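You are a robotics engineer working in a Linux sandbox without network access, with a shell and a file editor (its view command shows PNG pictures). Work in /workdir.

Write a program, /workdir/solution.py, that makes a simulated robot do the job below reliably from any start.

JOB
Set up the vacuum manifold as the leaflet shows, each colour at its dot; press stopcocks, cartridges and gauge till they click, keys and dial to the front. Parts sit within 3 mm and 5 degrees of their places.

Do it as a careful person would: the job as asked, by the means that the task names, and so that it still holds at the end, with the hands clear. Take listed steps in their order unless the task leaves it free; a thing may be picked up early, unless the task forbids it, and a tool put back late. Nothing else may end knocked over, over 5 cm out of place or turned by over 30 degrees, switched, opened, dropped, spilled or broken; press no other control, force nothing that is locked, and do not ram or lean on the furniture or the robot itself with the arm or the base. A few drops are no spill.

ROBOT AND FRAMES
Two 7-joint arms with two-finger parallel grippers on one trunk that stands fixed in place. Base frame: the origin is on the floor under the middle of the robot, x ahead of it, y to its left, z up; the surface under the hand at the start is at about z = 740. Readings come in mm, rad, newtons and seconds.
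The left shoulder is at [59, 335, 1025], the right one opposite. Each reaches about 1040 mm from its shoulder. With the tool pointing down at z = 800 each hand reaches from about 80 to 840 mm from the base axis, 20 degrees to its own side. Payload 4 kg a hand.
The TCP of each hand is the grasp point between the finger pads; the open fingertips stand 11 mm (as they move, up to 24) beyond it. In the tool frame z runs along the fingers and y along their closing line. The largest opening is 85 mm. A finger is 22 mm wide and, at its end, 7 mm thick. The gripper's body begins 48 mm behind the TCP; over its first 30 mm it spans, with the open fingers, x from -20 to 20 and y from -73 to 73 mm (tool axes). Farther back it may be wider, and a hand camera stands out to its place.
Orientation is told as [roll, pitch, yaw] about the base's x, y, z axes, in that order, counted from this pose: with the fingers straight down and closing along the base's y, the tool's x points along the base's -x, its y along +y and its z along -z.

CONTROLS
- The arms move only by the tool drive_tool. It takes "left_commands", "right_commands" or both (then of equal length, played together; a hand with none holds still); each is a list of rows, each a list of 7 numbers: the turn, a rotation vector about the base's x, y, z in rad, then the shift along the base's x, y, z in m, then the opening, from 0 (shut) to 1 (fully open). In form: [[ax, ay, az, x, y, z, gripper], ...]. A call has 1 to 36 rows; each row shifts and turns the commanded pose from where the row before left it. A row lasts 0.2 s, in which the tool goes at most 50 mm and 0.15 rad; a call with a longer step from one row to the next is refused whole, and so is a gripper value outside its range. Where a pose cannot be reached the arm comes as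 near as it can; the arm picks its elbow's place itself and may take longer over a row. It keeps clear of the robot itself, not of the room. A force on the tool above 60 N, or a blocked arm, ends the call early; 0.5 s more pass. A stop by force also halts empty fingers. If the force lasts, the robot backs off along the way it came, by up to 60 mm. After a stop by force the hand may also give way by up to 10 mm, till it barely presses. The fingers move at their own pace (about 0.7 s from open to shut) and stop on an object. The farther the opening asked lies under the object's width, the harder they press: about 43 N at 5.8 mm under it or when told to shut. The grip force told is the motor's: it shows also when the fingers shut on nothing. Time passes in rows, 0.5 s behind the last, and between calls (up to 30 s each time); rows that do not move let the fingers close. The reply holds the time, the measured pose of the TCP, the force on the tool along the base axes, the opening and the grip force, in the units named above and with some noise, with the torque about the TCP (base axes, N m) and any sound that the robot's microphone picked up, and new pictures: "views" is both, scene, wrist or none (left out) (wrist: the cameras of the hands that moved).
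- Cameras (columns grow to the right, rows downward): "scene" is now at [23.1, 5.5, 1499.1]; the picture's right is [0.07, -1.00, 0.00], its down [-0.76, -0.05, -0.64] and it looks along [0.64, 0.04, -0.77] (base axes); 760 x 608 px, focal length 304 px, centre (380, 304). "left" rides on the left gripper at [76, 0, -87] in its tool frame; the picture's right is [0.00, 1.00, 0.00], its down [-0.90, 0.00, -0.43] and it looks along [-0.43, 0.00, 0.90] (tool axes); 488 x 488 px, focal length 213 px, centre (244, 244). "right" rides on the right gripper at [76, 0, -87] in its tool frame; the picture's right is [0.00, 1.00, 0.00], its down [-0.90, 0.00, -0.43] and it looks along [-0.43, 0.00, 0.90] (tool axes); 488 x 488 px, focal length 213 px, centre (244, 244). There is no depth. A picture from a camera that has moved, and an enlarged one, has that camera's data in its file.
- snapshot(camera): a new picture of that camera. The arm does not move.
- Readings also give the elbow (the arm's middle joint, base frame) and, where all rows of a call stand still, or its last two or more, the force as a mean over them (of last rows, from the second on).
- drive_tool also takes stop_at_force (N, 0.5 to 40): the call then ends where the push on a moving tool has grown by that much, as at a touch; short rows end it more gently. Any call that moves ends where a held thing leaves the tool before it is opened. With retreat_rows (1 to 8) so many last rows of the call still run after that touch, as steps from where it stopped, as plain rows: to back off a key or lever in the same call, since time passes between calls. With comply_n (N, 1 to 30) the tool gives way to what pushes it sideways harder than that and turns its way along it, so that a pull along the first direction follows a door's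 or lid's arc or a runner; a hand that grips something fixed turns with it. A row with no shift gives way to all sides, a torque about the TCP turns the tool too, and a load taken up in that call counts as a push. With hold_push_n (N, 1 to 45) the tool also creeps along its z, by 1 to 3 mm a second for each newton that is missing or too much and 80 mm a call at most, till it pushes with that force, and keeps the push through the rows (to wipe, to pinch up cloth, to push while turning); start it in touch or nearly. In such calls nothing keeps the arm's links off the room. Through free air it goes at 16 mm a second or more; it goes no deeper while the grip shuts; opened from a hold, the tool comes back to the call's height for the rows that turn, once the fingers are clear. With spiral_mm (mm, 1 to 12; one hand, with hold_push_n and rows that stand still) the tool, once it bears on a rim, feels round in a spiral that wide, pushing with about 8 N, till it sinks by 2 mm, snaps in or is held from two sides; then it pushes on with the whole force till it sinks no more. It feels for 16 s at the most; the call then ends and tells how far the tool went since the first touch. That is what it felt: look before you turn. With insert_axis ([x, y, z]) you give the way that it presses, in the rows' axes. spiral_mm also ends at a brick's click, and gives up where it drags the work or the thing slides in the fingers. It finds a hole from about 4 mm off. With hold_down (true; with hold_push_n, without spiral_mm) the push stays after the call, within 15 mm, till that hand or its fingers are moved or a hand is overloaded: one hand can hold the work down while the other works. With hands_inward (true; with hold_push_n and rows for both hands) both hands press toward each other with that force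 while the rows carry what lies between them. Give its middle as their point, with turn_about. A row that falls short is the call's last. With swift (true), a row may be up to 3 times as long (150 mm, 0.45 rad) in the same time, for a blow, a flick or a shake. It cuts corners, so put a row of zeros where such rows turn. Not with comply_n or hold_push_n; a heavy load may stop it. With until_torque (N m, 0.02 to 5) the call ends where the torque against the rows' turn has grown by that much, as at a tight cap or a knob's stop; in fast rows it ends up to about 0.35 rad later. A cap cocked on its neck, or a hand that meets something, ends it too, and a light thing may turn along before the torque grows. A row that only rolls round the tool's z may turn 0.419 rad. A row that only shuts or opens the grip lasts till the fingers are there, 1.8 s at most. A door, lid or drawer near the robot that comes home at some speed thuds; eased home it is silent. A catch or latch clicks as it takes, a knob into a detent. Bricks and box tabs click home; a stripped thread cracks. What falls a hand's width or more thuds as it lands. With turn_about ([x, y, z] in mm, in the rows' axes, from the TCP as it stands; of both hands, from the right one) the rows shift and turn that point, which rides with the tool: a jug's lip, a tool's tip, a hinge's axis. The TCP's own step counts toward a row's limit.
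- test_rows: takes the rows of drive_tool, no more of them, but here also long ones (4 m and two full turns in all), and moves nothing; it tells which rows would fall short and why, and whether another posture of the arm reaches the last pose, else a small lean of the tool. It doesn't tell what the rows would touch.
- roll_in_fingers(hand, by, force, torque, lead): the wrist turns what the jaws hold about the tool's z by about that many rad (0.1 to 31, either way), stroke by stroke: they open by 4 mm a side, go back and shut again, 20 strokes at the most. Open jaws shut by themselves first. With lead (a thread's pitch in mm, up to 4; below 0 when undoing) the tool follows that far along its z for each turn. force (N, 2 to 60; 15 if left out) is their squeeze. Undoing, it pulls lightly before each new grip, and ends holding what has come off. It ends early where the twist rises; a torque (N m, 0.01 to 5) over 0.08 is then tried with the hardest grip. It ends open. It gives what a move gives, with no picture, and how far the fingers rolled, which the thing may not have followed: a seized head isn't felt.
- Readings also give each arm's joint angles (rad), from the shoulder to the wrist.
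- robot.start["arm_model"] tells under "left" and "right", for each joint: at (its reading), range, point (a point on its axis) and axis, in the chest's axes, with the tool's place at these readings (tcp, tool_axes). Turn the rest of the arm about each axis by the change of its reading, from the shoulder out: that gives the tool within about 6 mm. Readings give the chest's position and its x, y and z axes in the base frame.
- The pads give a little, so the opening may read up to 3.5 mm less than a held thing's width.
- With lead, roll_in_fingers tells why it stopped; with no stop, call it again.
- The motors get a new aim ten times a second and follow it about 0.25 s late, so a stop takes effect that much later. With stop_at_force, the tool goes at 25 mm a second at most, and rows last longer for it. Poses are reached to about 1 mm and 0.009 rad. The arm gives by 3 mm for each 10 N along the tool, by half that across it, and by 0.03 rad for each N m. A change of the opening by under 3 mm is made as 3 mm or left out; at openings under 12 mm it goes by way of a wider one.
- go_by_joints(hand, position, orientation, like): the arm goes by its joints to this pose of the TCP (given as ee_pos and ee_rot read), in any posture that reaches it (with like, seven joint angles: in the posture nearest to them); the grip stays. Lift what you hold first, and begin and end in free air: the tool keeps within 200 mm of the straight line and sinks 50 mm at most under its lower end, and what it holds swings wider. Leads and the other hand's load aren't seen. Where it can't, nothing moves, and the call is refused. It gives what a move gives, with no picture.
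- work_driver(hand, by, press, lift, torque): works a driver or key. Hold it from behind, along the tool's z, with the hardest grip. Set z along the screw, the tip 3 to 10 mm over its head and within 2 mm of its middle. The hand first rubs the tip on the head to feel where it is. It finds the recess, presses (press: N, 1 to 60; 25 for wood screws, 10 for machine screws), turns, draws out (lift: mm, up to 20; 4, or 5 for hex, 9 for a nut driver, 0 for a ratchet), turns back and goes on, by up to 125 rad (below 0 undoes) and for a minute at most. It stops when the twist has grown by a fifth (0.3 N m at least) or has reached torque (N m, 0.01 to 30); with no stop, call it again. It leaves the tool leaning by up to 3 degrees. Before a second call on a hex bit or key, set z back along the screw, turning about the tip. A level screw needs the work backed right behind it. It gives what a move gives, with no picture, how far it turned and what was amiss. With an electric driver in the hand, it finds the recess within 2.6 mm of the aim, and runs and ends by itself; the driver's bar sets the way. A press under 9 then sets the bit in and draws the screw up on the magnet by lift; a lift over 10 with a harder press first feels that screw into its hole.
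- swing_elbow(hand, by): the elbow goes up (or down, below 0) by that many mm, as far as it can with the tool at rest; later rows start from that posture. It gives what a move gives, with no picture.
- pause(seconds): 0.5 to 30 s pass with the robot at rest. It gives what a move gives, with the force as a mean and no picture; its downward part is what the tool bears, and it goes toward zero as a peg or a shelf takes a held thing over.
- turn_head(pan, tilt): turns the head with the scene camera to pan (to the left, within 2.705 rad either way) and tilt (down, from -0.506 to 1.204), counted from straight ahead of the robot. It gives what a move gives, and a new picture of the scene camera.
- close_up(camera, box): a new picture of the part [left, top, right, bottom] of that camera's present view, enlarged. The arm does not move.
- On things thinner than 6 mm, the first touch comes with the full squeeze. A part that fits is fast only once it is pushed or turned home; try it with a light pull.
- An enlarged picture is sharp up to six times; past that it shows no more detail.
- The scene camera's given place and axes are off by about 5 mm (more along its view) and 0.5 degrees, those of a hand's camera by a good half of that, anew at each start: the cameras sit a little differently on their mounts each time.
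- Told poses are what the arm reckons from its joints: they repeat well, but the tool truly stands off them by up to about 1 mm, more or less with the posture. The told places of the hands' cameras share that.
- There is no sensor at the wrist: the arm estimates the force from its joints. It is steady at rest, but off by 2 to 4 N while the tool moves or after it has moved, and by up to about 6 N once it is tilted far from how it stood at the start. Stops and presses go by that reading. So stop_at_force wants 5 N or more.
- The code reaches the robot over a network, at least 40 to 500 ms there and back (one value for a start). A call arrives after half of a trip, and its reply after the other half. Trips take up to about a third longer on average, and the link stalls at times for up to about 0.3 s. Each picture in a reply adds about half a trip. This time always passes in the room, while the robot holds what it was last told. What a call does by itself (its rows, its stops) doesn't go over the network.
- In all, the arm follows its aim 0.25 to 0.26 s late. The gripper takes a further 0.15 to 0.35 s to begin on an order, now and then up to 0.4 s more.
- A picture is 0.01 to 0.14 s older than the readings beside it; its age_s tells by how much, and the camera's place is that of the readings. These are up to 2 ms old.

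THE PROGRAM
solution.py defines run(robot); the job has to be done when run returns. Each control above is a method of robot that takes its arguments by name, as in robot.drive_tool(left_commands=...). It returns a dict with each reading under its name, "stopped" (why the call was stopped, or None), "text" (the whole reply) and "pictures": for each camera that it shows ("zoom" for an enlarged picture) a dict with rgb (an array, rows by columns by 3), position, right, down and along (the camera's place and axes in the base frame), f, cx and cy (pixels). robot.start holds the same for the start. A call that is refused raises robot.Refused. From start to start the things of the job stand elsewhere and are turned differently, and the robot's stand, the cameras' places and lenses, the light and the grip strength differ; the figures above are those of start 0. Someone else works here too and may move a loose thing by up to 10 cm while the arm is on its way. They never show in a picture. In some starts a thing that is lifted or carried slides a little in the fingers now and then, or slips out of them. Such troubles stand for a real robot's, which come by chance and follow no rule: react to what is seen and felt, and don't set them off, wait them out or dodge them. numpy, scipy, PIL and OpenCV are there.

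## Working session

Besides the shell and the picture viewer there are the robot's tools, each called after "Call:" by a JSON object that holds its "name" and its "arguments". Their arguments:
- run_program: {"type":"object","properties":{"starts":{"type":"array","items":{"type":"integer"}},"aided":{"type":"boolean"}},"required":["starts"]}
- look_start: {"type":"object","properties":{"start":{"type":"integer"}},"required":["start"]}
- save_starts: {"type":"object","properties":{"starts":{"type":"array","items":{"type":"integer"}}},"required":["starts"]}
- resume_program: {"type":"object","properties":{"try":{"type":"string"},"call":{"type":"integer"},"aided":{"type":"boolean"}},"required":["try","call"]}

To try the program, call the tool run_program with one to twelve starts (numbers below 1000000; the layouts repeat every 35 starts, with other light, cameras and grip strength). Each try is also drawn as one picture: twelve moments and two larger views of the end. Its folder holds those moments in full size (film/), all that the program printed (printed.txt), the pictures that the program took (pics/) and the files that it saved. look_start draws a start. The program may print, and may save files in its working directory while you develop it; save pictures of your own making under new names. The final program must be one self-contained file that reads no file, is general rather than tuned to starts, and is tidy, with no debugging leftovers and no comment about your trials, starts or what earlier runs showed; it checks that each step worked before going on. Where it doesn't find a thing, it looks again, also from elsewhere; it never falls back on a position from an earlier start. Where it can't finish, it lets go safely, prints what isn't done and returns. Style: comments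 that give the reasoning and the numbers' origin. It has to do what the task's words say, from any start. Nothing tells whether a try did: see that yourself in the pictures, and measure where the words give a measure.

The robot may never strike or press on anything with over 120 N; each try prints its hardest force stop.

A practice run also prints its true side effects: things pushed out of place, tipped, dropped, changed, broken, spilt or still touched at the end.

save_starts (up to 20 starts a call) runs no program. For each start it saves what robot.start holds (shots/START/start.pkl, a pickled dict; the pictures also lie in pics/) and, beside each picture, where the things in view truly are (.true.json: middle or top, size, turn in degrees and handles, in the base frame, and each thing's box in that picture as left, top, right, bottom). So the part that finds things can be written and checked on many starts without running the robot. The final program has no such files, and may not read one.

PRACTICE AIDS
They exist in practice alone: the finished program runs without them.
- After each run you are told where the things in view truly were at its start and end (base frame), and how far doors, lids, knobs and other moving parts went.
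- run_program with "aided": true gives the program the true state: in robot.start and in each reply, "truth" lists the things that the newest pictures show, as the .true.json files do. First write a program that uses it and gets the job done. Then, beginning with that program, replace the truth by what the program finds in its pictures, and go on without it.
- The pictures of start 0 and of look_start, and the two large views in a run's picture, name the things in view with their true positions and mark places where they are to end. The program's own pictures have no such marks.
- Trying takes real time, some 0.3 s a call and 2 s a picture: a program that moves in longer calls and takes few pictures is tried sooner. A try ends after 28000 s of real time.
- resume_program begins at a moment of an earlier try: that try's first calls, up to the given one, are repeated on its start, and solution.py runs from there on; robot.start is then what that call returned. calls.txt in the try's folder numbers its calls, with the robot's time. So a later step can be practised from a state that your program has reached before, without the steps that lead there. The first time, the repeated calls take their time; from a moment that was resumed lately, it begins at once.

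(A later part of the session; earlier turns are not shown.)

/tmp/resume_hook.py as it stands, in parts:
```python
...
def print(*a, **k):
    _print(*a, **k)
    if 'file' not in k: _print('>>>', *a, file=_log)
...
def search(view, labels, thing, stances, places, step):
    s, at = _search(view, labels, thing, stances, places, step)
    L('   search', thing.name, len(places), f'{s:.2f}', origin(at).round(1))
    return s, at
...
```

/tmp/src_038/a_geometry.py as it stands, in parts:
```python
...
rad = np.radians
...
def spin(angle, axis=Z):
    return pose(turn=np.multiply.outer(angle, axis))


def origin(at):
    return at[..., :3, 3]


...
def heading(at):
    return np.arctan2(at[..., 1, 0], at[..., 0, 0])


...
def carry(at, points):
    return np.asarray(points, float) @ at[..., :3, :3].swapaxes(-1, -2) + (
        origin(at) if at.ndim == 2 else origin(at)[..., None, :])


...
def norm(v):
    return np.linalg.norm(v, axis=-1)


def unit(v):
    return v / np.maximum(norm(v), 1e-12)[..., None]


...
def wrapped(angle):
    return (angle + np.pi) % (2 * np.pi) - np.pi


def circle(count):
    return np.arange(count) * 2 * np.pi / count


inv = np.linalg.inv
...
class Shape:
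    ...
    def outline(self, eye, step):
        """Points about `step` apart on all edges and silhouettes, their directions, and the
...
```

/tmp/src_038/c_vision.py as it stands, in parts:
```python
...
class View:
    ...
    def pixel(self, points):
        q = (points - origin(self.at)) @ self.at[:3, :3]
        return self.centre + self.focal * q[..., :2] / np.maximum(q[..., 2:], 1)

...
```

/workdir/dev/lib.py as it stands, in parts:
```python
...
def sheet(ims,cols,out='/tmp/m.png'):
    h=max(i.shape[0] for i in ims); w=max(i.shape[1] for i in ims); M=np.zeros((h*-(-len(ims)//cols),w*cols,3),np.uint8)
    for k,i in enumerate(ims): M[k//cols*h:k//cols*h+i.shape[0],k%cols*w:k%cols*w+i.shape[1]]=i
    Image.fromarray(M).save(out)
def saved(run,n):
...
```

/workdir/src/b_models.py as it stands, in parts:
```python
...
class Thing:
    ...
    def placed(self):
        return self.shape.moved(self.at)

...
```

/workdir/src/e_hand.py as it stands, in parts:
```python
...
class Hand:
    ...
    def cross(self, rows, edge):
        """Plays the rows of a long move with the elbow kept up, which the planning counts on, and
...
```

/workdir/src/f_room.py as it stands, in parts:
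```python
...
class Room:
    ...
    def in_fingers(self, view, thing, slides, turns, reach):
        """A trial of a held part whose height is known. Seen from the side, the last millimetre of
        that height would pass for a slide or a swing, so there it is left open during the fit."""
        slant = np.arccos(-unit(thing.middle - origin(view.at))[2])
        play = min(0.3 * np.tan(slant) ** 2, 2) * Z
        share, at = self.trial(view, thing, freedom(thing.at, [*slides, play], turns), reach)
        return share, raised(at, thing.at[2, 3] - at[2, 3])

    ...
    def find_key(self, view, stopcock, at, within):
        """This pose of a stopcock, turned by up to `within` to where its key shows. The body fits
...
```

```bash
cd /workdir; awk '/^218 /,/^219 /' runs/041_start6/log.txt | cut -c1-120; cat > /tmp/t6.py <<'E'
import sys,re; sys.path.insert(0,'/workdir/dev'); from lib import *
ims=[]
for n in (212,215,218):
    v,room=saved('041_start6',n); t=room.by['red stopcock']
    c=v.pixel(t.middle).astype(int); im=np.clip(255*(v.rgb/255)**0.7,0,255).astype(np.uint8)
    im=cv2.resize(im,None,fx=3,fy=3,interpolation=cv2.INTER_CUBIC)
    pts,_,_=t.placed.outline(origin(v.at),0.7)
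    for p in v.pixel(pts): cv2.circle(im,tuple(np.round((p+.5)*3-.5).astype(int)),1,(0,255,255),-1)
    ims.append(im[max(c[1]*3-250,0):c[1]*3+250,c[0]*3-250:c[0]*3+250])
sheet(ims,3)
E
python3 /tmp/t6.py
```

```text
218 close_up {'camera': 'left', 'box': [160, 188, 322, 350]}
   fit plate q0.77 d [-0.   0.1  0. ] [0.  0.  0.1] at [612.3 142.1 819. ] -86.9 | err [0.3 1.1 0. ] yaw 0 tilt 0/0
   search plate 21 0.06 [613.3 141.  819. ]
   fit red stopcock q0.69 d [-0.2  0.4  0. ] [ 0.  -0.3 -0.1] at [613.7 230.4 848.8] -87.4 | err [-1.4  3.1 -0.2] yaw -1
   fit red stopcock q0.73 d [-0.1  0.3  0.1] [ 0.  -0.4 -0.6] at [613.8 230.3 848.9] -87.9 | err [-1.4  3.  -0.2] yaw -1
   fit red stopcock q0.76 d [0.4 0.3 0. ] [ 0.1 -1.6 -0.9] at [614.3 230.3 848.8] -88.2 | err [-1.2  3.  -0.4] yaw -12 t
   fit key q0.00 d [0. 0. 0.] [-0. -0.  0.] at [613.7 230.4 848.8] -119.4 
   fit key q0.00 d [0. 0. 0.] [ 0. -0.  0.] at [613.7 230.4 848.8] -111.4 
   fit key q0.00 d [0. 0. 0.] [ 0. -0. -0.] at [613.7 230.4 848.8] -103.4 
   fit key q0.08 d [ 0.  0. -0.] [ 0.   0.  -0.7] at [613.7 230.5 848.8] -96.0 
   fit key q0.29 d [0.  0.2 0. ] [-0.  -0.   0.5] at [613.7 230.6 848.8] -86.9 
   fit key q0.43 d [-0.1 -0.1  0.1] [-0.  -0.   0.7] at [613.6 230.3 848.9] -78.6 
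   fit key q0.29 d [-0.1 -0.   0.1] [-0.  -0.   0.8] at [613.6 230.4 848.9] -70.5 
   fit key q0.27 d [ 0. -0. -0.] [-0.  -0.   0.2] at [613.7 230.4 848.8] -63.2 
   fit key q0.10 d [ 0. -0. -0.] [-0.  -0.   0.8] at [613.7 230.4 848.8] -54.6 
== enter left cpu69
   rim [608.6 229.4 880.1]
219 t429 l drive 1 [-5.9 -0.1 -0.8] at [608.9, 230.2, 883.5] F [1.5, -1.3, -0.9] w 13.3 36.9
```

View /tmp/m.png

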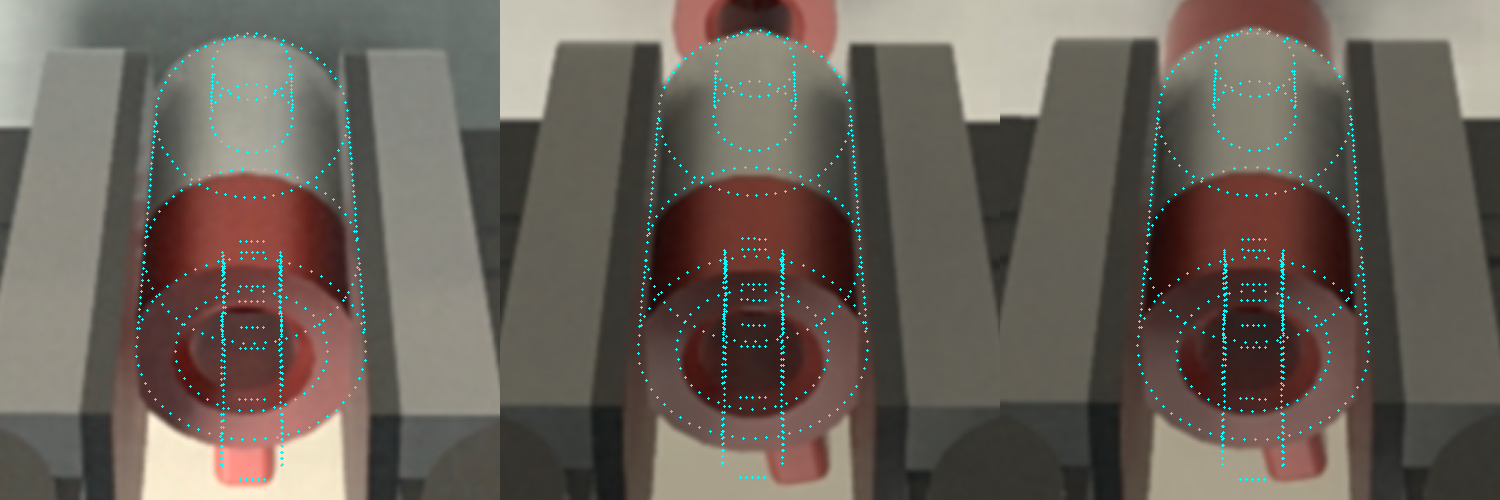

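```bash
cd /workdir; cat > dev/tkey.py <<'E'
import sys,re,glob,pickle,os; sys.path.insert(0,'/workdir/dev'); from lib import *
def cases():
    out=[]
    for f in sorted(glob.glob('/workdir/runs/04[0-9]_start*/log.txt'))+sorted(glob.glob('/workdir/runs/038_start*/log.txt')):
        L=[l for l in open(f).read().split('\n') if 'fit key' not in l and 'search' not in l]; run=f.split('/')[3]
        for i,l in enumerate(L[:-4]):
            ms=[re.match(r'   fit (\w+ stopcock) q(\d\.\d+).*at \[.*\] (\S+) ',x) for x in L[i:i+3]]
            if all(ms) and not L[i+3].startswith('   fit') and 'stopcock' not in L[i-1]:
                j=i
                while 'close_up' not in L[j]: j-=1
                m=re.search(r'yaw (\S+)',l); out.append((run,int(L[j].split()[0]),ms[0][1],m and float(ms[0][3])-float(m[1])))
    return out
def load(run,n,name):
    v,room=saved(run,n); t=room.by[name]
    tool=min(room.tools,key=lambda t:norm(origin(t)-origin(v.at))); closing=tool[:3,1]
    trials=[room.in_fingers(v,t,[slide*np.cross(closing,Z),0.3*closing],[rad(swing)*closing,rad(.01)*Z],reach) for slide,swing,reach in ((0.5,0.3,2),(4,0.3,6),(4,5,7))]
    best=max(s for s,_ in trials)
    if best>0.55: t.at=next(at for s,at in trials if s>best-0.1)
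    return v,room,t
if __name__=='__main__':
  if len(sys.argv)>1: exec(open(sys.argv[1]).read())
  bad=0
  for run,n,name,true in cases():
    v,room,t=load(run,n,name); home=t.at
    ref=np.degrees(heading(home)) if true is None else true
    errs=[]
    for off in (0,-6,6,-11,11,-20,20):
        start=home@spin(rad(ref+off)-heading(home)); t.at=start
        at=room.find_key(v,t,start,rad(32)); errs.append(np.degrees(wrapped(heading(at)-rad(ref))))
    s=carry(inv(home),origin(v.at)); bad+=(abs(np.array(errs))>3.5).sum()
    print(run[:3],run[9:],n,name[:5],'behind %3.0f'%np.degrees(np.arcsin(unit(s)[1])),'T' if true is not None else ' ',np.round(errs).astype(int),'!' if max(map(abs,errs))>3.5 else '')
  print('bad',bad)
E
time python3 dev/tkey.py
```

```text
Traceback (most recent call last):
  File "/workdir/dev/tkey.py", line 23, in <module>
    for run,n,name,true in cases():
                           ~~~~~^^
  File "/workdir/dev/tkey.py", line 11, in cases
    m=re.search(r'yaw (\S+)',l); out.append((run,int(L[j].split()[0]),ms[0][1],m and float(ms[0][3])-float(m[1])))
                                                                                     ~~~~~^^^^^^^^^^
ValueError: could not convert string to float: 'yaw'

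real	0m0.459s
user	0m0.636s
sys	0m0.020s
```

```bash
cd /workdir; wc -l src/*.py; cat dev/build.sh; cat dev/tkey.py
```

```text
   221 src/a_geometry.py
   204 src/b_models.py
   317 src/c_vision.py
   249 src/d_plan.py
   227 src/e_hand.py
   406 src/f_room.py
   508 src/g_job.py
  2132 total
#!/bin/bash
# usage: build.sh [extra files appended]
cd /workdir; cat src/*.py "$@" > solution.py; python3 -m py_compile solution.py && wc -l solution.py; rm -rf __pycache__
import sys,re,glob,pickle,os; sys.path.insert(0,'/workdir/dev'); from lib import *
def cases():
    out=[]
    for f in sorted(glob.glob('/workdir/runs/04[0-9]_start*/log.txt'))+sorted(glob.glob('/workdir/runs/038_start*/log.txt')):
        L=[l for l in open(f).read().split('\n') if 'fit key' not in l and 'search' not in l]; run=f.split('/')[3]
        for i,l in enumerate(L[:-4]):
            ms=[re.match(r'   fit (\w+ stopcock) q(\d\.\d+).*at \[.*\] (\S+) ',x) for x in L[i:i+3]]
            if all(ms) and not L[i+3].startswith('   fit') and 'stopcock' not in L[i-1]:
                j=i
                while 'close_up' not in L[j]: j-=1
                m=re.search(r'yaw (\S+)',l); out.append((run,int(L[j].split()[0]),ms[0][1],m and float(ms[0][3])-float(m[1])))
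    return out
def load(run,n,name):
    v,room=saved(run,n); t=room.by[name]
    tool=min(room.tools,key=lambda t:norm(origin(t)-origin(v.at))); closing=tool[:3,1]
    trials=[room.in_fingers(v,t,[slide*np.cross(closing,Z),0.3*closing],[rad(swing)*closing,rad(.01)*Z],reach) for slide,swing,reach in ((0.5,0.3,2),(4,0.3,6),(4,5,7))]
    best=max(s for s,_ in trials)
    if best>0.55: t.at=next(at for s,at in trials if s>best-0.1)
    return v,room,t
if __name__=='__main__':
  if len(sys.argv)>1: exec(open(sys.argv[1]).read())
  bad=0
  for run,n,name,true in cases():
    v,room,t=load(run,n,name); home=t.at
    ref=np.degrees(heading(home)) if true is None else true
    errs=[]
    for off in (0,-6,6,-11,11,-20,20):
        start=home@spin(rad(ref+off)-heading(home)); t.at=start
        at=room.find_key(v,t,start,rad(32)); errs.append(np.degrees(wrapped(heading(at)-rad(ref))))
    s=carry(inv(home),origin(v.at)); bad+=(abs(np.array(errs))>3.5).sum()
    print(run[:3],run[9:],n,name[:5],'behind %3.0f'%np.degrees(np.arcsin(unit(s)[1])),'T' if true is not None else ' ',np.round(errs).astype(int),'!' if max(map(abs,errs))>3.5 else '')
  print('bad',bad)
```

```bash
cd /workdir; cat src/a_geometry.py src/b_models.py
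```

```text
import itertools
from collections import namedtuple
from contextlib import contextmanager
from functools import lru_cache

import cv2
import numpy as np
from scipy.ndimage import maximum_filter1d
from scipy.optimize import linear_sum_assignment
from scipy.spatial.transform import Rotation

# ------------------------------------------------------------------ geometry
# Lengths are in mm; a pose is a 4 x 4 matrix, or a stack of them.

X, Y, Z = np.eye(3)
rad = np.radians


def pose(shift=(0, 0, 0), turn=(0, 0, 0)):
    """The pose with this origin and this rotation vector."""
    shift, turn = np.broadcast_arrays(np.asarray(shift, float), np.asarray(turn, float))
    out = np.zeros(shift.shape[:-1] + (4, 4))
    rotation = Rotation.from_rotvec(turn.reshape(-1, 3).copy()).as_matrix()
    out[..., :3, :3] = rotation.reshape(shift.shape + (3,))
    out[..., :3, 3] = shift
    out[..., 3, 3] = 1
    return out


def spin(angle, axis=Z):
    return pose(turn=np.multiply.outer(angle, axis))


def origin(at):
    return at[..., :3, 3]


def rotvec(at):
    return Rotation.from_matrix(at[..., :3, :3]).as_rotvec()


def heading(at):
    return np.arctan2(at[..., 1, 0], at[..., 0, 0])


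def attitude(at):
    """The pose's rotation alone."""
    return pose(-origin(at)) @ at


def tilt(at):
    return np.arccos(np.clip(at[..., 2, 2], -1, 1))


def carry(at, points):
    return np.asarray(points, float) @ at[..., :3, :3].swapaxes(-1, -2) + (
        origin(at) if at.ndim == 2 else origin(at)[..., None, :])


def raised(at, height):
    return pose(np.multiply.outer(height, Z)) @ at


def norm(v):
    return np.linalg.norm(v, axis=-1)


def unit(v):
    return v / np.maximum(norm(v), 1e-12)[..., None]


def dot(a, b):
    return (a * b).sum(-1)


def wrapped(angle):
    return (angle + np.pi) % (2 * np.pi) - np.pi


def circle(count):
    return np.arange(count) * 2 * np.pi / count


inv = np.linalg.inv

# Paints as they look on a level surface once the table is balanced to its own value.
PAINTS = {
    'table': (150, 140, 115), 'red': (180, 45, 40), 'yellow': (195, 155, 25),
    'green': (50, 125, 70), 'blue': (45, 80, 150), 'black': (38, 38, 38),
    'white': (205, 203, 195), 'slate': (62, 66, 72), 'grey': (120, 132, 130),
    'glass': (120, 142, 146), 'frost': (135, 138, 128), 'brass': (150, 110, 25),
    'hole': (70, 70, 68), 'hand': (45, 44, 42), 'any': (128, 128, 128)}
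PAINT = {name: i for i, name in enumerate(PAINTS)}
RGB = np.array(list(PAINTS.values()), float)


class Shape:
    """A union of boxes and cylinders (along their own z), each with a paint."""

    def __init__(self, at, half, round_, paint):
        self.at, self.half, self.round, self.paint = at, half, round_, paint

    def __add__(self, other):
        return Shape(*(np.concatenate(pair) for pair in zip(self.fields(), other.fields())))

    def __getitem__(self, which):
        return Shape(*(field[which] for field in self.fields()))

    def fields(self):
        return self.at, self.half, self.round, self.paint

    def moved(self, by):
        return Shape(by @ self.at, self.half, self.round, self.paint)

    def corners(self):
        """For each solid 32 points whose hull it fills."""
        a = np.arange(0.5, 32) * np.pi / 8
        drum = np.c_[np.cos(a), np.sin(a), np.repeat((-1, 1), 16)]
        unit_solids = np.where(self.round[:, None, None], drum, np.sign(drum))
        return carry(self.at, unit_solids * self.half[:, None])

    def distance(self, points):
        """Signed distance of each solid (rows) from each point (columns)."""
        q = abs((points - origin(self.at)[:, None]) @ self.at[:, :3, :3])
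        radial = np.hypot(q[self.round, :, 0], q[self.round, :, 1])
        q[self.round, :, 0], q[self.round, :, 1] = radial, -np.inf
        q -= self.half[:, None]
        return norm(np.maximum(q, 0)) + np.minimum(q.max(-1), 0)

    def cast(self, eye, rays):
        """Depth, paint and expected colour of what each ray meets first."""
        axes = self.at[:, :3, :3]
        start = (eye - origin(self.at))[:, None] @ axes
        way = rays @ axes + 1e-12
        a, b = (-self.half[:, None] - start) / way, (self.half[:, None] - start) / way
        enter, leave = np.minimum(a, b), np.maximum(a, b)
        s, w = start[self.round, :, :2], way[self.round, :, :2]
        middle = -dot(s, w) / dot(w, w)
        chord = middle ** 2 - (dot(s, s) - self.half[self.round, :1] ** 2) / dot(w, w)
        root = np.sqrt(np.maximum(chord, 0))
        enter[self.round, :, :2] = np.where(chord > 0, middle - root, np.inf)[..., None]
        leave[self.round, :, :2] = (middle + root)[..., None]
        depth = enter.max(-1)
        depth[(depth > leave.min(-1)) | (depth < 0)] = np.inf
        glass = self.paint == PAINT['glass']
        opaque = np.where(glass[:, None], np.inf, depth)
        ray, first = np.arange(len(rays)), opaque.argmin(0)
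        hit = np.isfinite(opaque[first, ray])
        face = enter[first, ray].argmax(-1)
        # The light comes from above: upright faces are about 30 % darker.
        level = abs(axes[first, 2, face]) * (~self.round[first] | (face == 2))
        colour = np.where(hit[:, None], RGB[self.paint[first]] * (0.7 + 0.3 * level)[:, None],
                          RGB[PAINT['table']])
        # Each pane lets about two thirds of what is behind it through.
        panes = (depth[glass] < opaque[first, ray]).sum(0)
        colour += (1 - 0.67 ** panes)[:, None] * (RGB[PAINT['glass']] - colour)
        paint = np.where(hit, self.paint[first], np.where(panes, PAINT['glass'], PAINT['table']))
        return np.where(hit, opaque[first, ray], depth.min(0)), paint, colour

    def outline(self, eye, step):
        """Points about `step` apart on all edges and silhouettes, their directions, and the
        radius with which the surface curves away from each."""
        points, ways, curves = [], [], []
        for at, half, round_, _ in zip(*self.fields()):
            lines = []
            if round_:
                count = int(np.clip(2 * np.pi * half[0] / step, 16, 90))
                a = circle(count)
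                for z in (1, -1) if half[2] > 0.3 else (1,):
                    points.append(carry(at, np.c_[np.cos(a), np.sin(a), z + 0 * a] * half))
                    ways.append(np.c_[-np.sin(a), np.cos(a), 0 * a] @ at[:3, :3].T)
                    curves += [0] * count
                ex, ey, _ = (eye - origin(at)) @ at[:3, :3]
                wide = np.arccos(min(1, half[0] / max(np.hypot(ex, ey), 1e-9)))
                for a in np.arctan2(ey, ex) + np.array([wide, -wide]):
                    lines.append((np.array([np.cos(a), np.sin(a), 0]), 2))
            else:
                for axis, a, b in itertools.product(range(3), (1, -1), (1, -1)):
                    lines.append((np.roll([0, a, b], axis), axis))
            for middle, axis in lines:
                count = int(min(2 * half[axis] / step, 60))
                along = np.linspace(-1, 1, 2 * count + 1)[1::2] * max(half[axis] - 1, 0)
                points.append(carry(at, middle * half + np.outer(along, np.eye(3)[axis])))
                ways.append(np.tile(at[:3, axis], (count, 1)))
                curves += [half[0] * round_] * count
        return np.vstack(points), np.vstack(ways), np.array(curves)

    def skin(self, step):
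        """Points about `step` apart all over the surface."""
        points = []
        for at, half, round_, _ in zip(*self.fields()):
            ticks = [np.linspace(-1, 1, int(np.ceil(2 * h / step)) + 1) for h in half]
            q = np.stack(np.meshgrid(*ticks), -1).reshape(-1, 3)
            q = q[abs(q).max(1) == 1]
            if round_:
                q[:, :2] = unit(q[:, :2]) * abs(q[:, :2]).max(1, keepdims=True)
            points.append(carry(at, q * half))
        return np.vstack(points)


def box(xs, ys, zs, paint, round_=False):
    span = np.array([xs, ys, zs], float)
    return Shape(pose(span.mean(1))[None], np.ptp(span, axis=1)[None] / 2,
                 np.array([round_]), np.array([PAINT[paint]]))


def rod(radius, zs, paint, x=0, y=0):
    return box((x - radius, x + radius), (y - radius, y + radius), zs, paint, round_=True)


def disc(radius, z, paint, x=0, y=0):
    return rod(radius, (z - 0.1, z + 0.05), paint, x, y)


def both(half):
    return -half, half


def union(shapes):
    return sum(shapes, box((0, 0), (0, 0), (0, 0), 'any')[:0])


# -------------------------------------------------------------------- things
# All sizes were measured on the parts. Each part has its origin under its middle (or at its
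# tip), z up, and its front (dots, key, dial) toward -y.

TABLE_Z = 740
COLOURS = ('red', 'yellow', 'green', 'blue', 'black')     # the leaflet's order, from the left
STATION = {colour: -88.2 + 34 * i for i, colour in enumerate(COLOURS)}
GAUGE_STATION = 90
RACK_TOP = 15.5
# The racks by their lengths: the holes for stopcocks and gauge, and those for cartridges.
SLOTS = {273: [*(-100.2 + 42 * np.arange(5)), 111.8], 242: -84.0 + 42 * np.arange(5)}
# How far a part goes into its seat: the height at which a miss stops it.
ENTRY = {'vial': 18, 'chamber': 7, 'plate': 5, 'stopcock': 7, 'gauge': 8.5, 'cartridge': 7}
PUSH_FITS = {'stopcock': 1.2, 'gauge': 1.2, 'cartridge': 3.3}   # how proud each stands till it clicks
ROUND = ('vial', 'cartridge')
LEAFLET_LEAN = rad(25)


def base_shape():
    shapes = [box(both(135), both(55), (0, 14), 'slate'),
              box(both(107.5), both(23.5), (14, 21), 'black'),
              box((-104.3, 66), both(15), (21, 39), 'white'),
              box((135, 155), (16, 24), (3, 11), 'any')]
    for colour, x in STATION.items():
        shapes += [disc(9.2, 39, 'hole', x), disc(7.9, 14.3, 'white', x, -42),
                   disc(6, 14.4, colour, x, -42)]
    return union(shapes)


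def chamber_shape():
    # The rim shows about three times as strongly as a wall, so it counts as two more panes.
    return union(wall for zs in ((0, 70), (69.8, 70), (69.8, 70)) for side in (1, -1) for wall in (
        box(both(113), (24 * side, 29 * side), zs, 'glass'),
        box((108 * side, 113 * side), both(24), zs, 'glass')))


def plate_shape():
    shapes = [box(both(113), both(29), (5, 17), 'white'), box(both(107), both(23), (0, 5), 'any'),
              rod(8.6, (17, 28), 'brass', GAUGE_STATION), disc(6, 28, 'any', GAUGE_STATION)]
    for colour, x in STATION.items():
        shapes += [rod(6.5, (17, 26), colour, x), disc(4.5, 26, 'any', x),
                   disc(4.8, 17.2, colour, x, -20.6)]
    return union(shapes)


def vial_shape(colour):
    # The thick round glass scatters what is behind it, so it looks frosted.
    return union([rod(9, (0, 27.9), 'frost'), rod(9.1, (27.9, 45.7), colour), rod(9, (45.7, 52), 'frost')])


def stopcock_shape(colour):
    return union([rod(2.9, (0, 7), 'any'), rod(6.8, (7, 23), 'white'),
                  rod(6.8, (23, 31.9), colour), disc(4.5, 31.9, 'any'),
                  box(both(2), (-16.7, -9.9), (9.3, 24.8), colour),
                  box(both(2), (-9.9, -6), (13.2, 19.8), 'any')])


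def cartridge_shape(colour):
    return union([rod(2.9, (0, 7), 'any'), rod(7.6, (7, 23.5), 'white'), rod(7.6, (23.5, 36.3), 'frost'),
                  rod(7.8, (36.3, 52.5), colour), rod(7.6, (52.5, 59), 'frost'),
                  rod(10.6, (59, 62), colour), disc(6, 62, 'frost')])


def gauge_shape():
    facing_front = pose((0, 0, 43.6), (np.pi / 2, 0, 0))
    case = rod(22, both(8), 'black') + disc(20, 8, 'white')
    return union([rod(4.8, (0, 8.5), 'any'), rod(8.2, (8.5, 16.5), 'brass'),
                  rod(3.7, (16.5, 22), 'any'), case.moved(facing_front)])


def rack_shape(length):
    return union([box(both(length / 2), both(24.6), (0, RACK_TOP), 'grey')]
                 + [disc(3.8, RACK_TOP, 'hole', x) for x in SLOTS[length][:5]])


def leaflet_shape():
    # An A3 board that leans back; only its white margin is of one colour.
    margin = [box(both(211), (0, 3), (0, 10), 'white')] + [
        box((202 * side, 211 * side), (0, 3), (10, 120), 'white') for side in (1, -1)]
    print_ = box(both(202), (0, 3), (10, 120), 'any') + box(both(211), (0, 3), (120, 298), 'any')
    return union(margin + [print_]).moved(spin(-LEAFLET_LEAN, X))


def finger_reach(width):
    """How far the fingertips stand beyond the TCP: they swing on 57.5 mm links."""
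    return np.sqrt(57.5 ** 2 - (width / 2 - 5.5) ** 2) - 33


def fingers_shape(width):
    tip, gap = finger_reach(width), width / 2
    return union(part for side in (1, -1) for part in (
        box(both(11), (side * gap, side * (gap + 7.5)), (tip - 38, tip), 'hand'),
        box(both(7), (side * (gap + 7.5), side * (gap + 14)), (tip - 45, tip - 6.5), 'hand')))


def wrist_shape(width):
    """The hand behind the fingers: knuckles, links, body, plug, camera, wrist."""
    tip, gap = finger_reach(width), width / 2
    knuckles = [box(both(19.5), (side * gap, side * (gap + 34)), (-60, tip - 40), 'hand')
                for side in (1, -1)]
    return union(knuckles + [
        box(both(20), both(73), (-90, tip - 62), 'hand'), rod(38, (-130, -78), 'hand'),
        box((-56, -30), both(22), (-128, -79), 'hand'), box((62, 102), both(17), (-122, -92), 'hand'),
        box((0, 100), both(46), (-190, -130), 'hand'), rod(47, (-350, -130), 'hand')])


class Thing:
    """Something in the room. While it is not `found`, `at` is where it was last."""

    def __init__(self, kind, shape, colour=None, at=None):
        self.kind, self.shape, self.colour = kind, shape, colour
        self.name = f'{colour} {kind}' if colour else kind
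        self.found, self.at = at is not None, np.eye(4) if at is None else at
        self.host = None        # what it stands in, if it is not loose
        self.home = None        # the rack's slot that it came from

    def copy(self, shape=None):
        """A stand-in to try poses with."""
        other = Thing(self.kind, shape or self.shape, self.colour, self.at)
        other.host = self.host
        return other

    @property
    def known(self):
        return self.found and (self.host is None or self.host.known)

    @property
    def seen(self):
        """Whether it has been found before."""
        return self.at[2, 3] > 0

    @property
    def small(self):
        return self.size < 100

    @property
    def fallen(self):
        return tilt(self.at) > rad(30)

    @property
    def placed(self):
        return self.shape.moved(self.at)

    @property
    def middle(self):
        corners = self.shape.corners().reshape(-1, 3)
        return carry(self.at, (corners.min(0) + corners.max(0)) / 2)

    @property
    def size(self):
        return np.ptp(self.shape.corners().reshape(-1, 3), axis=0).max()

    @property
    def height(self):
        return self.shape.corners()[..., 2].max()

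    @property
    def root(self):
        return self.host.root if self.host else self

    def stances(self, tilt_, step):
        """Ways to come to rest at this tilt, turned so that its ends are 2 `step` mm apart from one
        to the next. The middle is over the origin, and the lowest point level with it or sunk."""
        headings = circle(int(np.pi / 2 * self.size / step))
        rolls = circle(1 if self.kind in ROUND or tilt_ % np.pi == 0 else 4)
        poses = (spin(headings)[:, None] @ spin(tilt_, Y) @ spin(rolls)).reshape(-1, 4, 4)
        corners = carry(poses, self.shape.corners().reshape(-1, 3))
        poses = pose(-np.c_[(corners.min(1) + corners.max(1))[:, :2] / 2, corners[..., 2].min(1)]) @ poses
        return np.vstack([raised(poses, -depth) for depth in self.depths(tilt_ == 0)])

    def depths(self, upright):
        """How far it may be sunk into what it rests on: a tip stands only in a hole."""
        if not upright or not self.small:
            return [0]
        return [ENTRY[self.kind]] + [0] * (self.kind not in PUSH_FITS)

    def rests_on(self, other):
        return self is other or (self.host is not None and self.host.rests_on(other))


class Seat:
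    """A place for a part: a pose in a host's frame, or on the table if there is no host.
    `turns` is the number of equally good ways round."""

    def __init__(self, host, local, turns=1, clicks=False):
        self.host, self.local, self.turns, self.clicks = host, local, turns, clicks

    @property
    def at(self):
        return self.host.at @ self.local if self.host else self.local

    @property
    def frame(self):
        """What the seat is measured by: its host, unless that is small or of glass."""
        return self.host.host if self.host and self.host.kind in ('chamber', 'stopcock') else self.host

    @property
    def poses(self):
        return self.at @ spin(circle(self.turns))

    def nearest(self, at):
        """The way round that is closest to this pose."""
        return min(self.poses, key=lambda goal: norm(rotvec(inv(goal) @ at)))
```

```bash
cd /workdir; cat src/c_vision.py
```

```text
# -------------------------------------------------------------------- vision
# Things are first found by their colours (search), then measured by their edges (fit).

def evidence_table():
    """How much a pixel's label speaks for (+1) or against (-1) the paint expected there."""
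    table = 2 * np.eye(len(PAINT)) - 1
    for paint, label, worth in (
            ('brass', 'yellow', 1), ('blue', 'slate', -0.5), ('frost', 'glass', 1),
            ('frost', 'grey', 0.5), ('frost', 'white', 0), ('frost', 'table', -0.5),
            ('glass', 'grey', 0.5), ('glass', 'white', 0), ('white', 'glass', 0.5),
            ('white', 'grey', 0.2), ('grey', 'glass', 0.5), ('grey', 'slate', 0.5),
            ('black', 'slate', 0.7), ('black', 'grey', -0.5), ('slate', 'black', 0.7),
            ('slate', 'grey', 0.4), ('slate', 'glass', 0), ('hand', 'black', 1),
            ('hand', 'slate', 1), ('hole', 'black', 1), ('hole', 'slate', 1)):
        table[PAINT[paint], PAINT[label]] = worth
    table[PAINT['any']] = table[:, PAINT['any']] = 0
    return table.astype(np.float32)


EVIDENCE = evidence_table()


def classify(rgb):
    """Labels each pixel. Ratios of channels are used, since shade leaves them alone."""
    r, g, b = np.moveaxis(np.log(cv2.GaussianBlur(rgb, (0, 0), 0.8) + 8), -1, 0)
    redder, bluer = r - g, b - g
    hue = np.degrees(np.arctan2(bluer + 0.04, redder))
    vivid = np.hypot(redder, bluer + 0.04) > 0.33      # the table has 0.16, the paints 0.7 up
    cool = bluer - redder + 0.25                       # table 0, glass 0.1, racks 0.25, blue 0.7 up
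    light = np.exp(g) - 8
    rules = (('red', vivid & (abs(hue) < 45)), ('yellow', vivid & (abs(hue + 80) <= 35)),
             ('green', vivid & (abs(hue + 150) < 35)), ('blue', (cool > 0.58) & (hue > 90)),
             ('table', (cool < 0.055) & (light > 50)), ('black', light < 50),
             ('slate', light < 88), ('white', light > 168), ('glass', cool < 0.18))
    return np.select([rule for _, rule in rules], [PAINT[name] for name, _ in rules],
                     PAINT['grey']).astype(np.uint8)


class Camera:
    """What is known of a camera beyond its told place: its mount's error and colour cast."""

    def __init__(self, shift, turn):
        self.doubt = np.diag([shift] * 3 + [rad(turn)] * 3)
        self.mount = np.eye(4)
        self.gain = np.ones(3)


class View:
    """One picture. `blind` is the part of the robot that may stand in it."""

    def __init__(self, picture, camera, blind):
        self.camera, self.blind = camera, blind
        self.raw = cv2.GaussianBlur(np.asarray(picture['rgb'], np.float32), (0, 0), 0.8)
        self.size = np.array(self.raw.shape[1::-1])
        axes = np.array([picture['right'], picture['down'], picture['along']]).T
        self.told = pose(picture['position'], Rotation.from_matrix(axes).as_rotvec())
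        self.focal = float(picture['f'])
        self.centre = np.array([picture['cx'], picture['cy']], float) - 0.5
        self.rgb = self.labels = None

    @property
    def at(self):
        return self.told @ self.camera.mount

    def pixel(self, points):
        q = (points - origin(self.at)) @ self.at[:3, :3]
        return self.centre + self.focal * q[..., :2] / np.maximum(q[..., 2:], 1)

    def rays(self, pixels):
        q = (pixels - self.centre) / self.focal
        return unit(np.concatenate([q, np.ones_like(q[..., :1])], -1)) @ self.at[:3, :3].T

    def on_level(self, pixels, z):
        rays = self.rays(pixels)
        return origin(self.at) + rays * (z - self.at[2, 3]) / np.minimum(rays[..., 2:], -1e-3)

    def inside(self, pixels):
        return ((pixels > 3) & (pixels < self.size - 4)).all(-1)

    def shows(self, thing):
        """Whether the thing can be measured here. A vial seen along its axis is all but invisible,
        and from close by the chamber shows one end only, through its own glass."""
        sight = thing.middle - origin(self.at)
        if thing.kind == 'vial' and abs(unit(sight) @ thing.at[:3, 2]) > np.cos(rad(18)):
            return False
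        return self.inside(self.pixel(thing.middle)) and (thing.kind != 'chamber' or norm(sight) > 180)

    def scale(self, point):
        """Pixels per mm at this point."""
        return self.focal / max((point - origin(self.at)) @ self.at[:3, 2], 1)

    def within(self, shape, low, high):
        """The solids that may show between these two pixels."""
        q = self.pixel(shape.corners())
        return shape[((q.max(1) > low) & (q.min(1) < high)).all(-1)]

    def balance(self, scene):
        """Takes out exposure and colour cast, by the table and the white things in view."""
        q = np.stack(np.meshgrid(*np.linspace(4, self.size - 5, 36).T), -1).reshape(-1, 2)
        _, paint, expected = (scene + self.blind).cast(origin(self.at), self.rays(q))
        seen = self.raw[q[:, 1].astype(int), q[:, 0].astype(int)] + 1
        table = (paint == PAINT['table']) & in_area(self.on_level(q, TABLE_Z), WORK_AREA)
        white = (paint == PAINT['white']) & (expected[:, 1] > 190)
        for known in (table, table | white):
            if known.sum() > 100:
                self.camera.gain = np.median(expected[known] / seen[known], 0)
                break
        self.rgb = self.raw * self.camera.gain.astype(np.float32)
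        self.labels = classify(self.rgb)
        return self

    def unexplained(self, known):
        """The labels, with all wiped that the known solids account for."""
        labels = np.pad(self.labels[1:-1, 1:-1], 1, constant_values=PAINT['any'])
        known = self.within(known + self.blind, 0, self.size)
        for paint in np.unique(known.paint):
            cover = np.zeros_like(labels)
            for corners in known[known.paint == paint].corners():
                if ((corners - origin(self.at)) @ self.at[:3, 2]).min() > 5:
                    hull = cv2.convexHull(self.pixel(corners).astype(np.int32))
                    cv2.fillConvexPoly(cover, hull, 1)
            cover = cv2.dilate(cover, np.ones((5, 5), np.uint8)) > 0
            if paint != PAINT['hand']:
                cover &= (EVIDENCE[paint] > 0)[labels]
            labels[cover] = PAINT['any']
        return labels


WORK_AREA = np.array([(300, -450), (960, 680)])     # what the hands can serve well


def in_area(points, area, inset=0):
    return ((points[..., :2] > area[0] + inset) & (points[..., :2] < area[1] - inset)).all(-1)


def table_area(view):
    """The near right and far left corners of the table top, as far as the hands reach. It is the
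    largest patch of its colour, and stands square to the robot."""
    points = np.stack(np.meshgrid(np.arange(100, 1300, 5), np.arange(-800, 1000, 5), [TABLE_Z]), -1)[:, :, 0]
    labels = cv2.remap(view.labels, view.pixel(points).astype(np.float32), None, cv2.INTER_NEAREST,
                       borderValue=PAINT['any'])
    mask = cv2.morphologyEx(np.uint8(labels == PAINT['table']), cv2.MORPH_OPEN, np.ones((5, 5)))
    _, patches = cv2.connectedComponents(mask, connectivity=4)
    top = points[patches == np.bincount(patches[patches > 0], minlength=1).argmax(), :2]
    # A hundredth of the top is left out on each side, against stray pixels; that is 10 to 15 mm.
    low, high = np.percentile(top, (1, 99), axis=0) + [[-10], [10]]
    return np.array([np.minimum(low, WORK_AREA[0]), (WORK_AREA[1, 0], max(high[1], WORK_AREA[1, 1]))])


def template(view, thing, at):
    """Points on what shows of the thing and on the table round it, with their paints.
    Each paint has the same say; but a part's own colour has as much as all the others, and a
    big thing's small colour marks share one."""
    shape, eye = thing.shape.moved(at), origin(view.at)
    rng = np.random.default_rng(0)
    solid = np.resize(np.flatnonzero(shape.paint != PAINT['hole']), 900)
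    aims, luck = rng.uniform(-1, 1, (900, 3)), rng.random(900)
    # A third of the aims stray up to 7 mm outside, and some of those past a long thing's ends.
    aims[:, 0] = np.where((luck < 0.05) & (shape.half[solid, 0] > 100), np.sign(aims[:, 0]), aims[:, 0])
    aims *= shape.half[solid] + 7 * (luck[:, None] < 0.35)
    aims = carry(shape.at[solid], aims[:, None])[:, 0]
    rays = unit(aims - eye)
    depth, paint, _ = shape.cast(eye, rays)
    depth = np.where(np.isfinite(depth), depth, (TABLE_Z - eye[2]) / np.minimum(rays[:, 2], -1e-3))
    mute = [PAINT['any'], PAINT['hole']] + [PAINT['table']] * (thing.host is not None)
    own, marks = PAINT.get(thing.colour), [PAINT[colour] for colour in COLOURS[:4]]
    group = np.where(np.isin(paint, marks) & (paint != own), -1, paint)
    kinds = [p for p in np.unique(group) if (group == p).sum() > 5 and p not in mute]
    if own in kinds and len(kinds) > 1:
        kinds = [p for other in kinds if other != own for p in (own, other)]
    # The paints take turns, so that the first few points already tell a lot.
    pools = {p: itertools.cycle(np.flatnonzero(group == p)) for p in kinds}
    order = np.array([next(pools[p]) for p in itertools.islice(itertools.cycle(kinds), 140)], int)
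    return (eye + rays * depth[:, None])[order] - origin(at), paint[order]


def matches(view, labels, thing, stances, places, slack=0):
    """The best of all stances (poses), each shifted to all places, as (score, pose), best first.
    A score runs from -1 to 1 and is 0 for what is hidden. A paint may show `slack` mm off its
    place. Most places are dropped after a few points."""
    paints = np.unique([*thing.shape.paint, PAINT['table']])
    reach = np.ones((2 * int(slack * view.scale(places.mean(0))) + 1,) * 2, np.uint8)
    worth = np.array([cv2.dilate(EVIDENCE[paint][labels], reach) for paint in paints])
    results = []
    for stance in stances:
        points, paint = template(view, thing, pose(places.mean(0)) @ stance)
        layer = np.searchsorted(paints, paint)
        spots, total = places + origin(stance), np.zeros(len(places))
        for a, b in ((0, 10), (10, 26), (26, 60), (60, None)):
            keep = np.argsort(-total, kind='stable')[:max(len(total) // 6, 60) if a else None]
            spots, total = spots[keep], total[keep]
            q = np.clip(np.rint(view.pixel(spots[:, None] + points[a:b])), 0, view.size - 1).astype(int)
            total += worth[layer[a:b], q[..., 1], q[..., 0]].sum(1)
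        results += zip(total / max(len(points), 1), pose(spots) @ attitude(stance))
    return sorted(results, key=lambda result: -result[0])


def search(view, labels, thing, stances, places, step):
    """The best (score, pose), for places `step` mm apart. The five best matches that differ
    are gone over again more finely."""
    leads = []
    for _, at in matches(view, labels, thing, stances, places, 0.8 * step):
        if len(leads) < 5 and all(norm(origin(at) - origin(lead)) > 15 or
                                  norm(rotvec(at @ inv(lead))) > 0.3 for lead in leads):
            leads.append(at)
    turns = spin(rad(sorted(np.arange(-6, 7, 1.5), key=abs) if not thing.small else [0]))
    return max((matches(view, labels, thing, turns @ attitude(at), grid(origin(at), 2 * step, 1))[0]
                for at in leads), key=lambda result: result[0])


def grid(centre, radius, step):
    ticks = np.arange(-(radius // step), radius // step + 1) * step
    offsets = np.stack(np.meshgrid(ticks, ticks, [0.0]), -1).reshape(-1, 3)
    offsets = offsets[np.argsort(norm(offsets), kind='stable')]     # ties go to the middle
    return centre + offsets[norm(offsets) <= radius * 1.05]


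# Points of a thing's model, the normals (in the camera's frame) of the planes through the eye in
# which they were seen, their worth, and the worth of all that were looked for.
Sighting = namedtuple('Sighting', 'view thing points normals worth sought')


def edges(view, thing, others, span):
    """Looks for the thing's edges within `span` pixels of where they are expected."""
    eye, shape, scale = origin(view.at), thing.placed, view.scale(origin(thing.at))
    points, ways, curves = shape.outline(eye, 4 / scale)
    q = view.pixel(points)
    points, ways, curves, q = (a[view.inside(q)] for a in (points, ways, curves, q))
    if not len(q):
        return Sighting(view, thing, points, points, np.zeros(0), 0)
    along = unit(view.pixel(points + 0.01 * ways) - q)
    across = along[:, ::-1] * (-1, 1)
    # An edge counts if nothing hides it and its two sides should differ in colour.
    scene = shape + view.within(others + view.blind, q.min(0) - 2, q.max(0) + 2)
    depth, paint, colour = (np.split(a, 2) for a in scene.cast(
        eye, view.rays(np.vstack([q + 1.5 * across, q - 1.5 * across]))))
    contrast = colour[0] - colour[1]
    bulge = np.sqrt(3 * curves / scale) / np.maximum(norm(np.cross(ways, unit(points - eye))), 0.1)
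    use = ((np.minimum(*depth) > norm(points - eye) - 1 - 5 / scale - bulge) & (norm(contrast) > 10)
           & ~np.isin(paint, [PAINT['any'], PAINT['hand']]).any(0))
    # Glass bends and mirrors what is behind it: of such things only a band's edges, and a flat
    # pane's against the table, are quite as modelled.
    plain = (np.isin(paint, PAINT.get(thing.colour)).any(0)
             | np.isin(paint, [PAINT['table'], PAINT['glass']]).all(0))
    worth = use * np.where(plain | (thing.kind not in ('vial', 'chamber')), 1, 0.15)
    # Points on parallel edges err alike, so each direction counts as 20 readings at the most.
    direction = abs(ways @ thing.at[:3, :3]).argmax(1)
    worth *= 20 / np.maximum(np.bincount(direction, worth, 3), 20)[direction]
    points, q, along, across, contrast, worth = (
        a[use] for a in (points, q, along, across, contrast, worth))
    if not len(q):
        return Sighting(view, thing, points, points, worth, 0)
    steps = np.arange(-span - 1, span + 2)
    line = q[:, None] + steps[:, None] * across[:, None]
    profile = sum(cv2.remap(view.rgb, (line + k * along[:, None]).astype(np.float32), None,
                            cv2.INTER_LINEAR, borderMode=cv2.BORDER_REPLICATE)
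                  for k in (-1.2, 0, 1.2)) / 3
    slope = np.gradient(dot(profile, unit(contrast)[:, None]), axis=1)[:, 1:-1]
    before, here, after = slope[:, :-2], slope[:, 1:-1], slope[:, 2:]
    merit = np.where((here >= before) & (here >= after), np.sqrt(np.maximum(here, 0)), 0)
    pick = np.arange(len(q)), (merit * np.exp(-(steps[2:-2] / span) ** 2 / 0.72)).argmax(1)
    before, here, after = before[pick], here[pick], after[pick]
    offset = steps[2:-2][pick[1]] + np.clip(
        0.5 * (before - after) / np.minimum(before - 2 * here + after, -1e-6), -0.5, 0.5)
    seen = (merit[pick] > 0) & (here > np.maximum(1, 0.04 * norm(contrast)))
    q = q + offset[:, None] * across
    normals = unit(np.cross(view.rays(q), view.rays(q + along)))
    return Sighting(view, thing, carry(inv(thing.at), points[seen]), normals[seen] @ view.at[:3, :3],
                    worth[seen], worth.sum())


def freedom(at, slides, turns, about=None):
    """The small motions open to a thing, as columns in its own frame; each is given in the
    room's axes, as long as it is likely to be."""
    lever = np.zeros(3) if about is None else origin(at) - about
    columns = [(s, np.zeros(3)) for s in slides] + [(np.cross(w, lever), w) for w in turns]
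    return (np.array(columns, float) @ at[:3, :3]).reshape(-1, 6).T


def fit(views, loose, others, spans, cameras=(), leads=()):
    """Moves the loose things ({thing: freedom}) and the cameras' mounts till the models' edges
    lie on the pictures'. Each round looks for them anew, but the first may be given as `leads`.
    Gives for each thing the share of its edges found within 1.5 pixels."""
    motions = {**loose, **{camera: camera.doubt for camera in cameras}}
    ends = np.cumsum([0] + [m.shape[1] for m in motions.values()])
    cells = {key: slice(a, b) for key, a, b in zip(motions, ends, ends[1:])}
    starts = {key: key.at if key in loose else key.mount for key in motions}
    state = np.zeros(ends[-1])
    for span in spans:
        sightings, leads = leads or [
            edges(view, thing, union([others] + [t.placed for t in loose if t is not thing]), span)
            for view, thing in itertools.product(views, loose)], ()
        for _ in range(4):
            # Gauss-Newton with Cauchy weights; a reading is good to a sixth of the span.
            stiffness, pull = np.eye(len(state)), -state
            tally = {thing: np.zeros(2) for thing in loose}
            for view, thing, points, normals, worth, sought in sightings:
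                link = inv(view.at) @ thing.at
                seen = carry(link, points)
                normals = normals * (view.focal / np.maximum(seen[:, 2:], 1))
                miss, own = dot(seen, normals), normals @ link[:3, :3]
                slopes = np.zeros((len(miss), len(state)))
                slopes[:, cells[thing]] = np.c_[own, np.cross(points, own)] @ loose[thing]
                if view.camera in cells:
                    slopes[:, cells[view.camera]] = -np.c_[
                        normals, np.cross(seen, normals)] @ view.camera.doubt
                weight = worth / ((span / 6) ** 2 + miss ** 2)
                stiffness += slopes.T * weight @ slopes
                pull = pull - slopes.T @ (weight * miss)
                tally[thing] += worth[abs(miss) < 1.5].sum(), sought
            state = state + np.linalg.solve(stiffness, pull)
            for key, motion in motions.items():
                moved = starts[key] @ pose(*np.split(motion @ state[cells[key]], 2))
                setattr(key, 'at' if key in loose else 'mount', moved)
    return {thing: found / max(sought, 10) for thing, (found, sought) in tally.items()}
```

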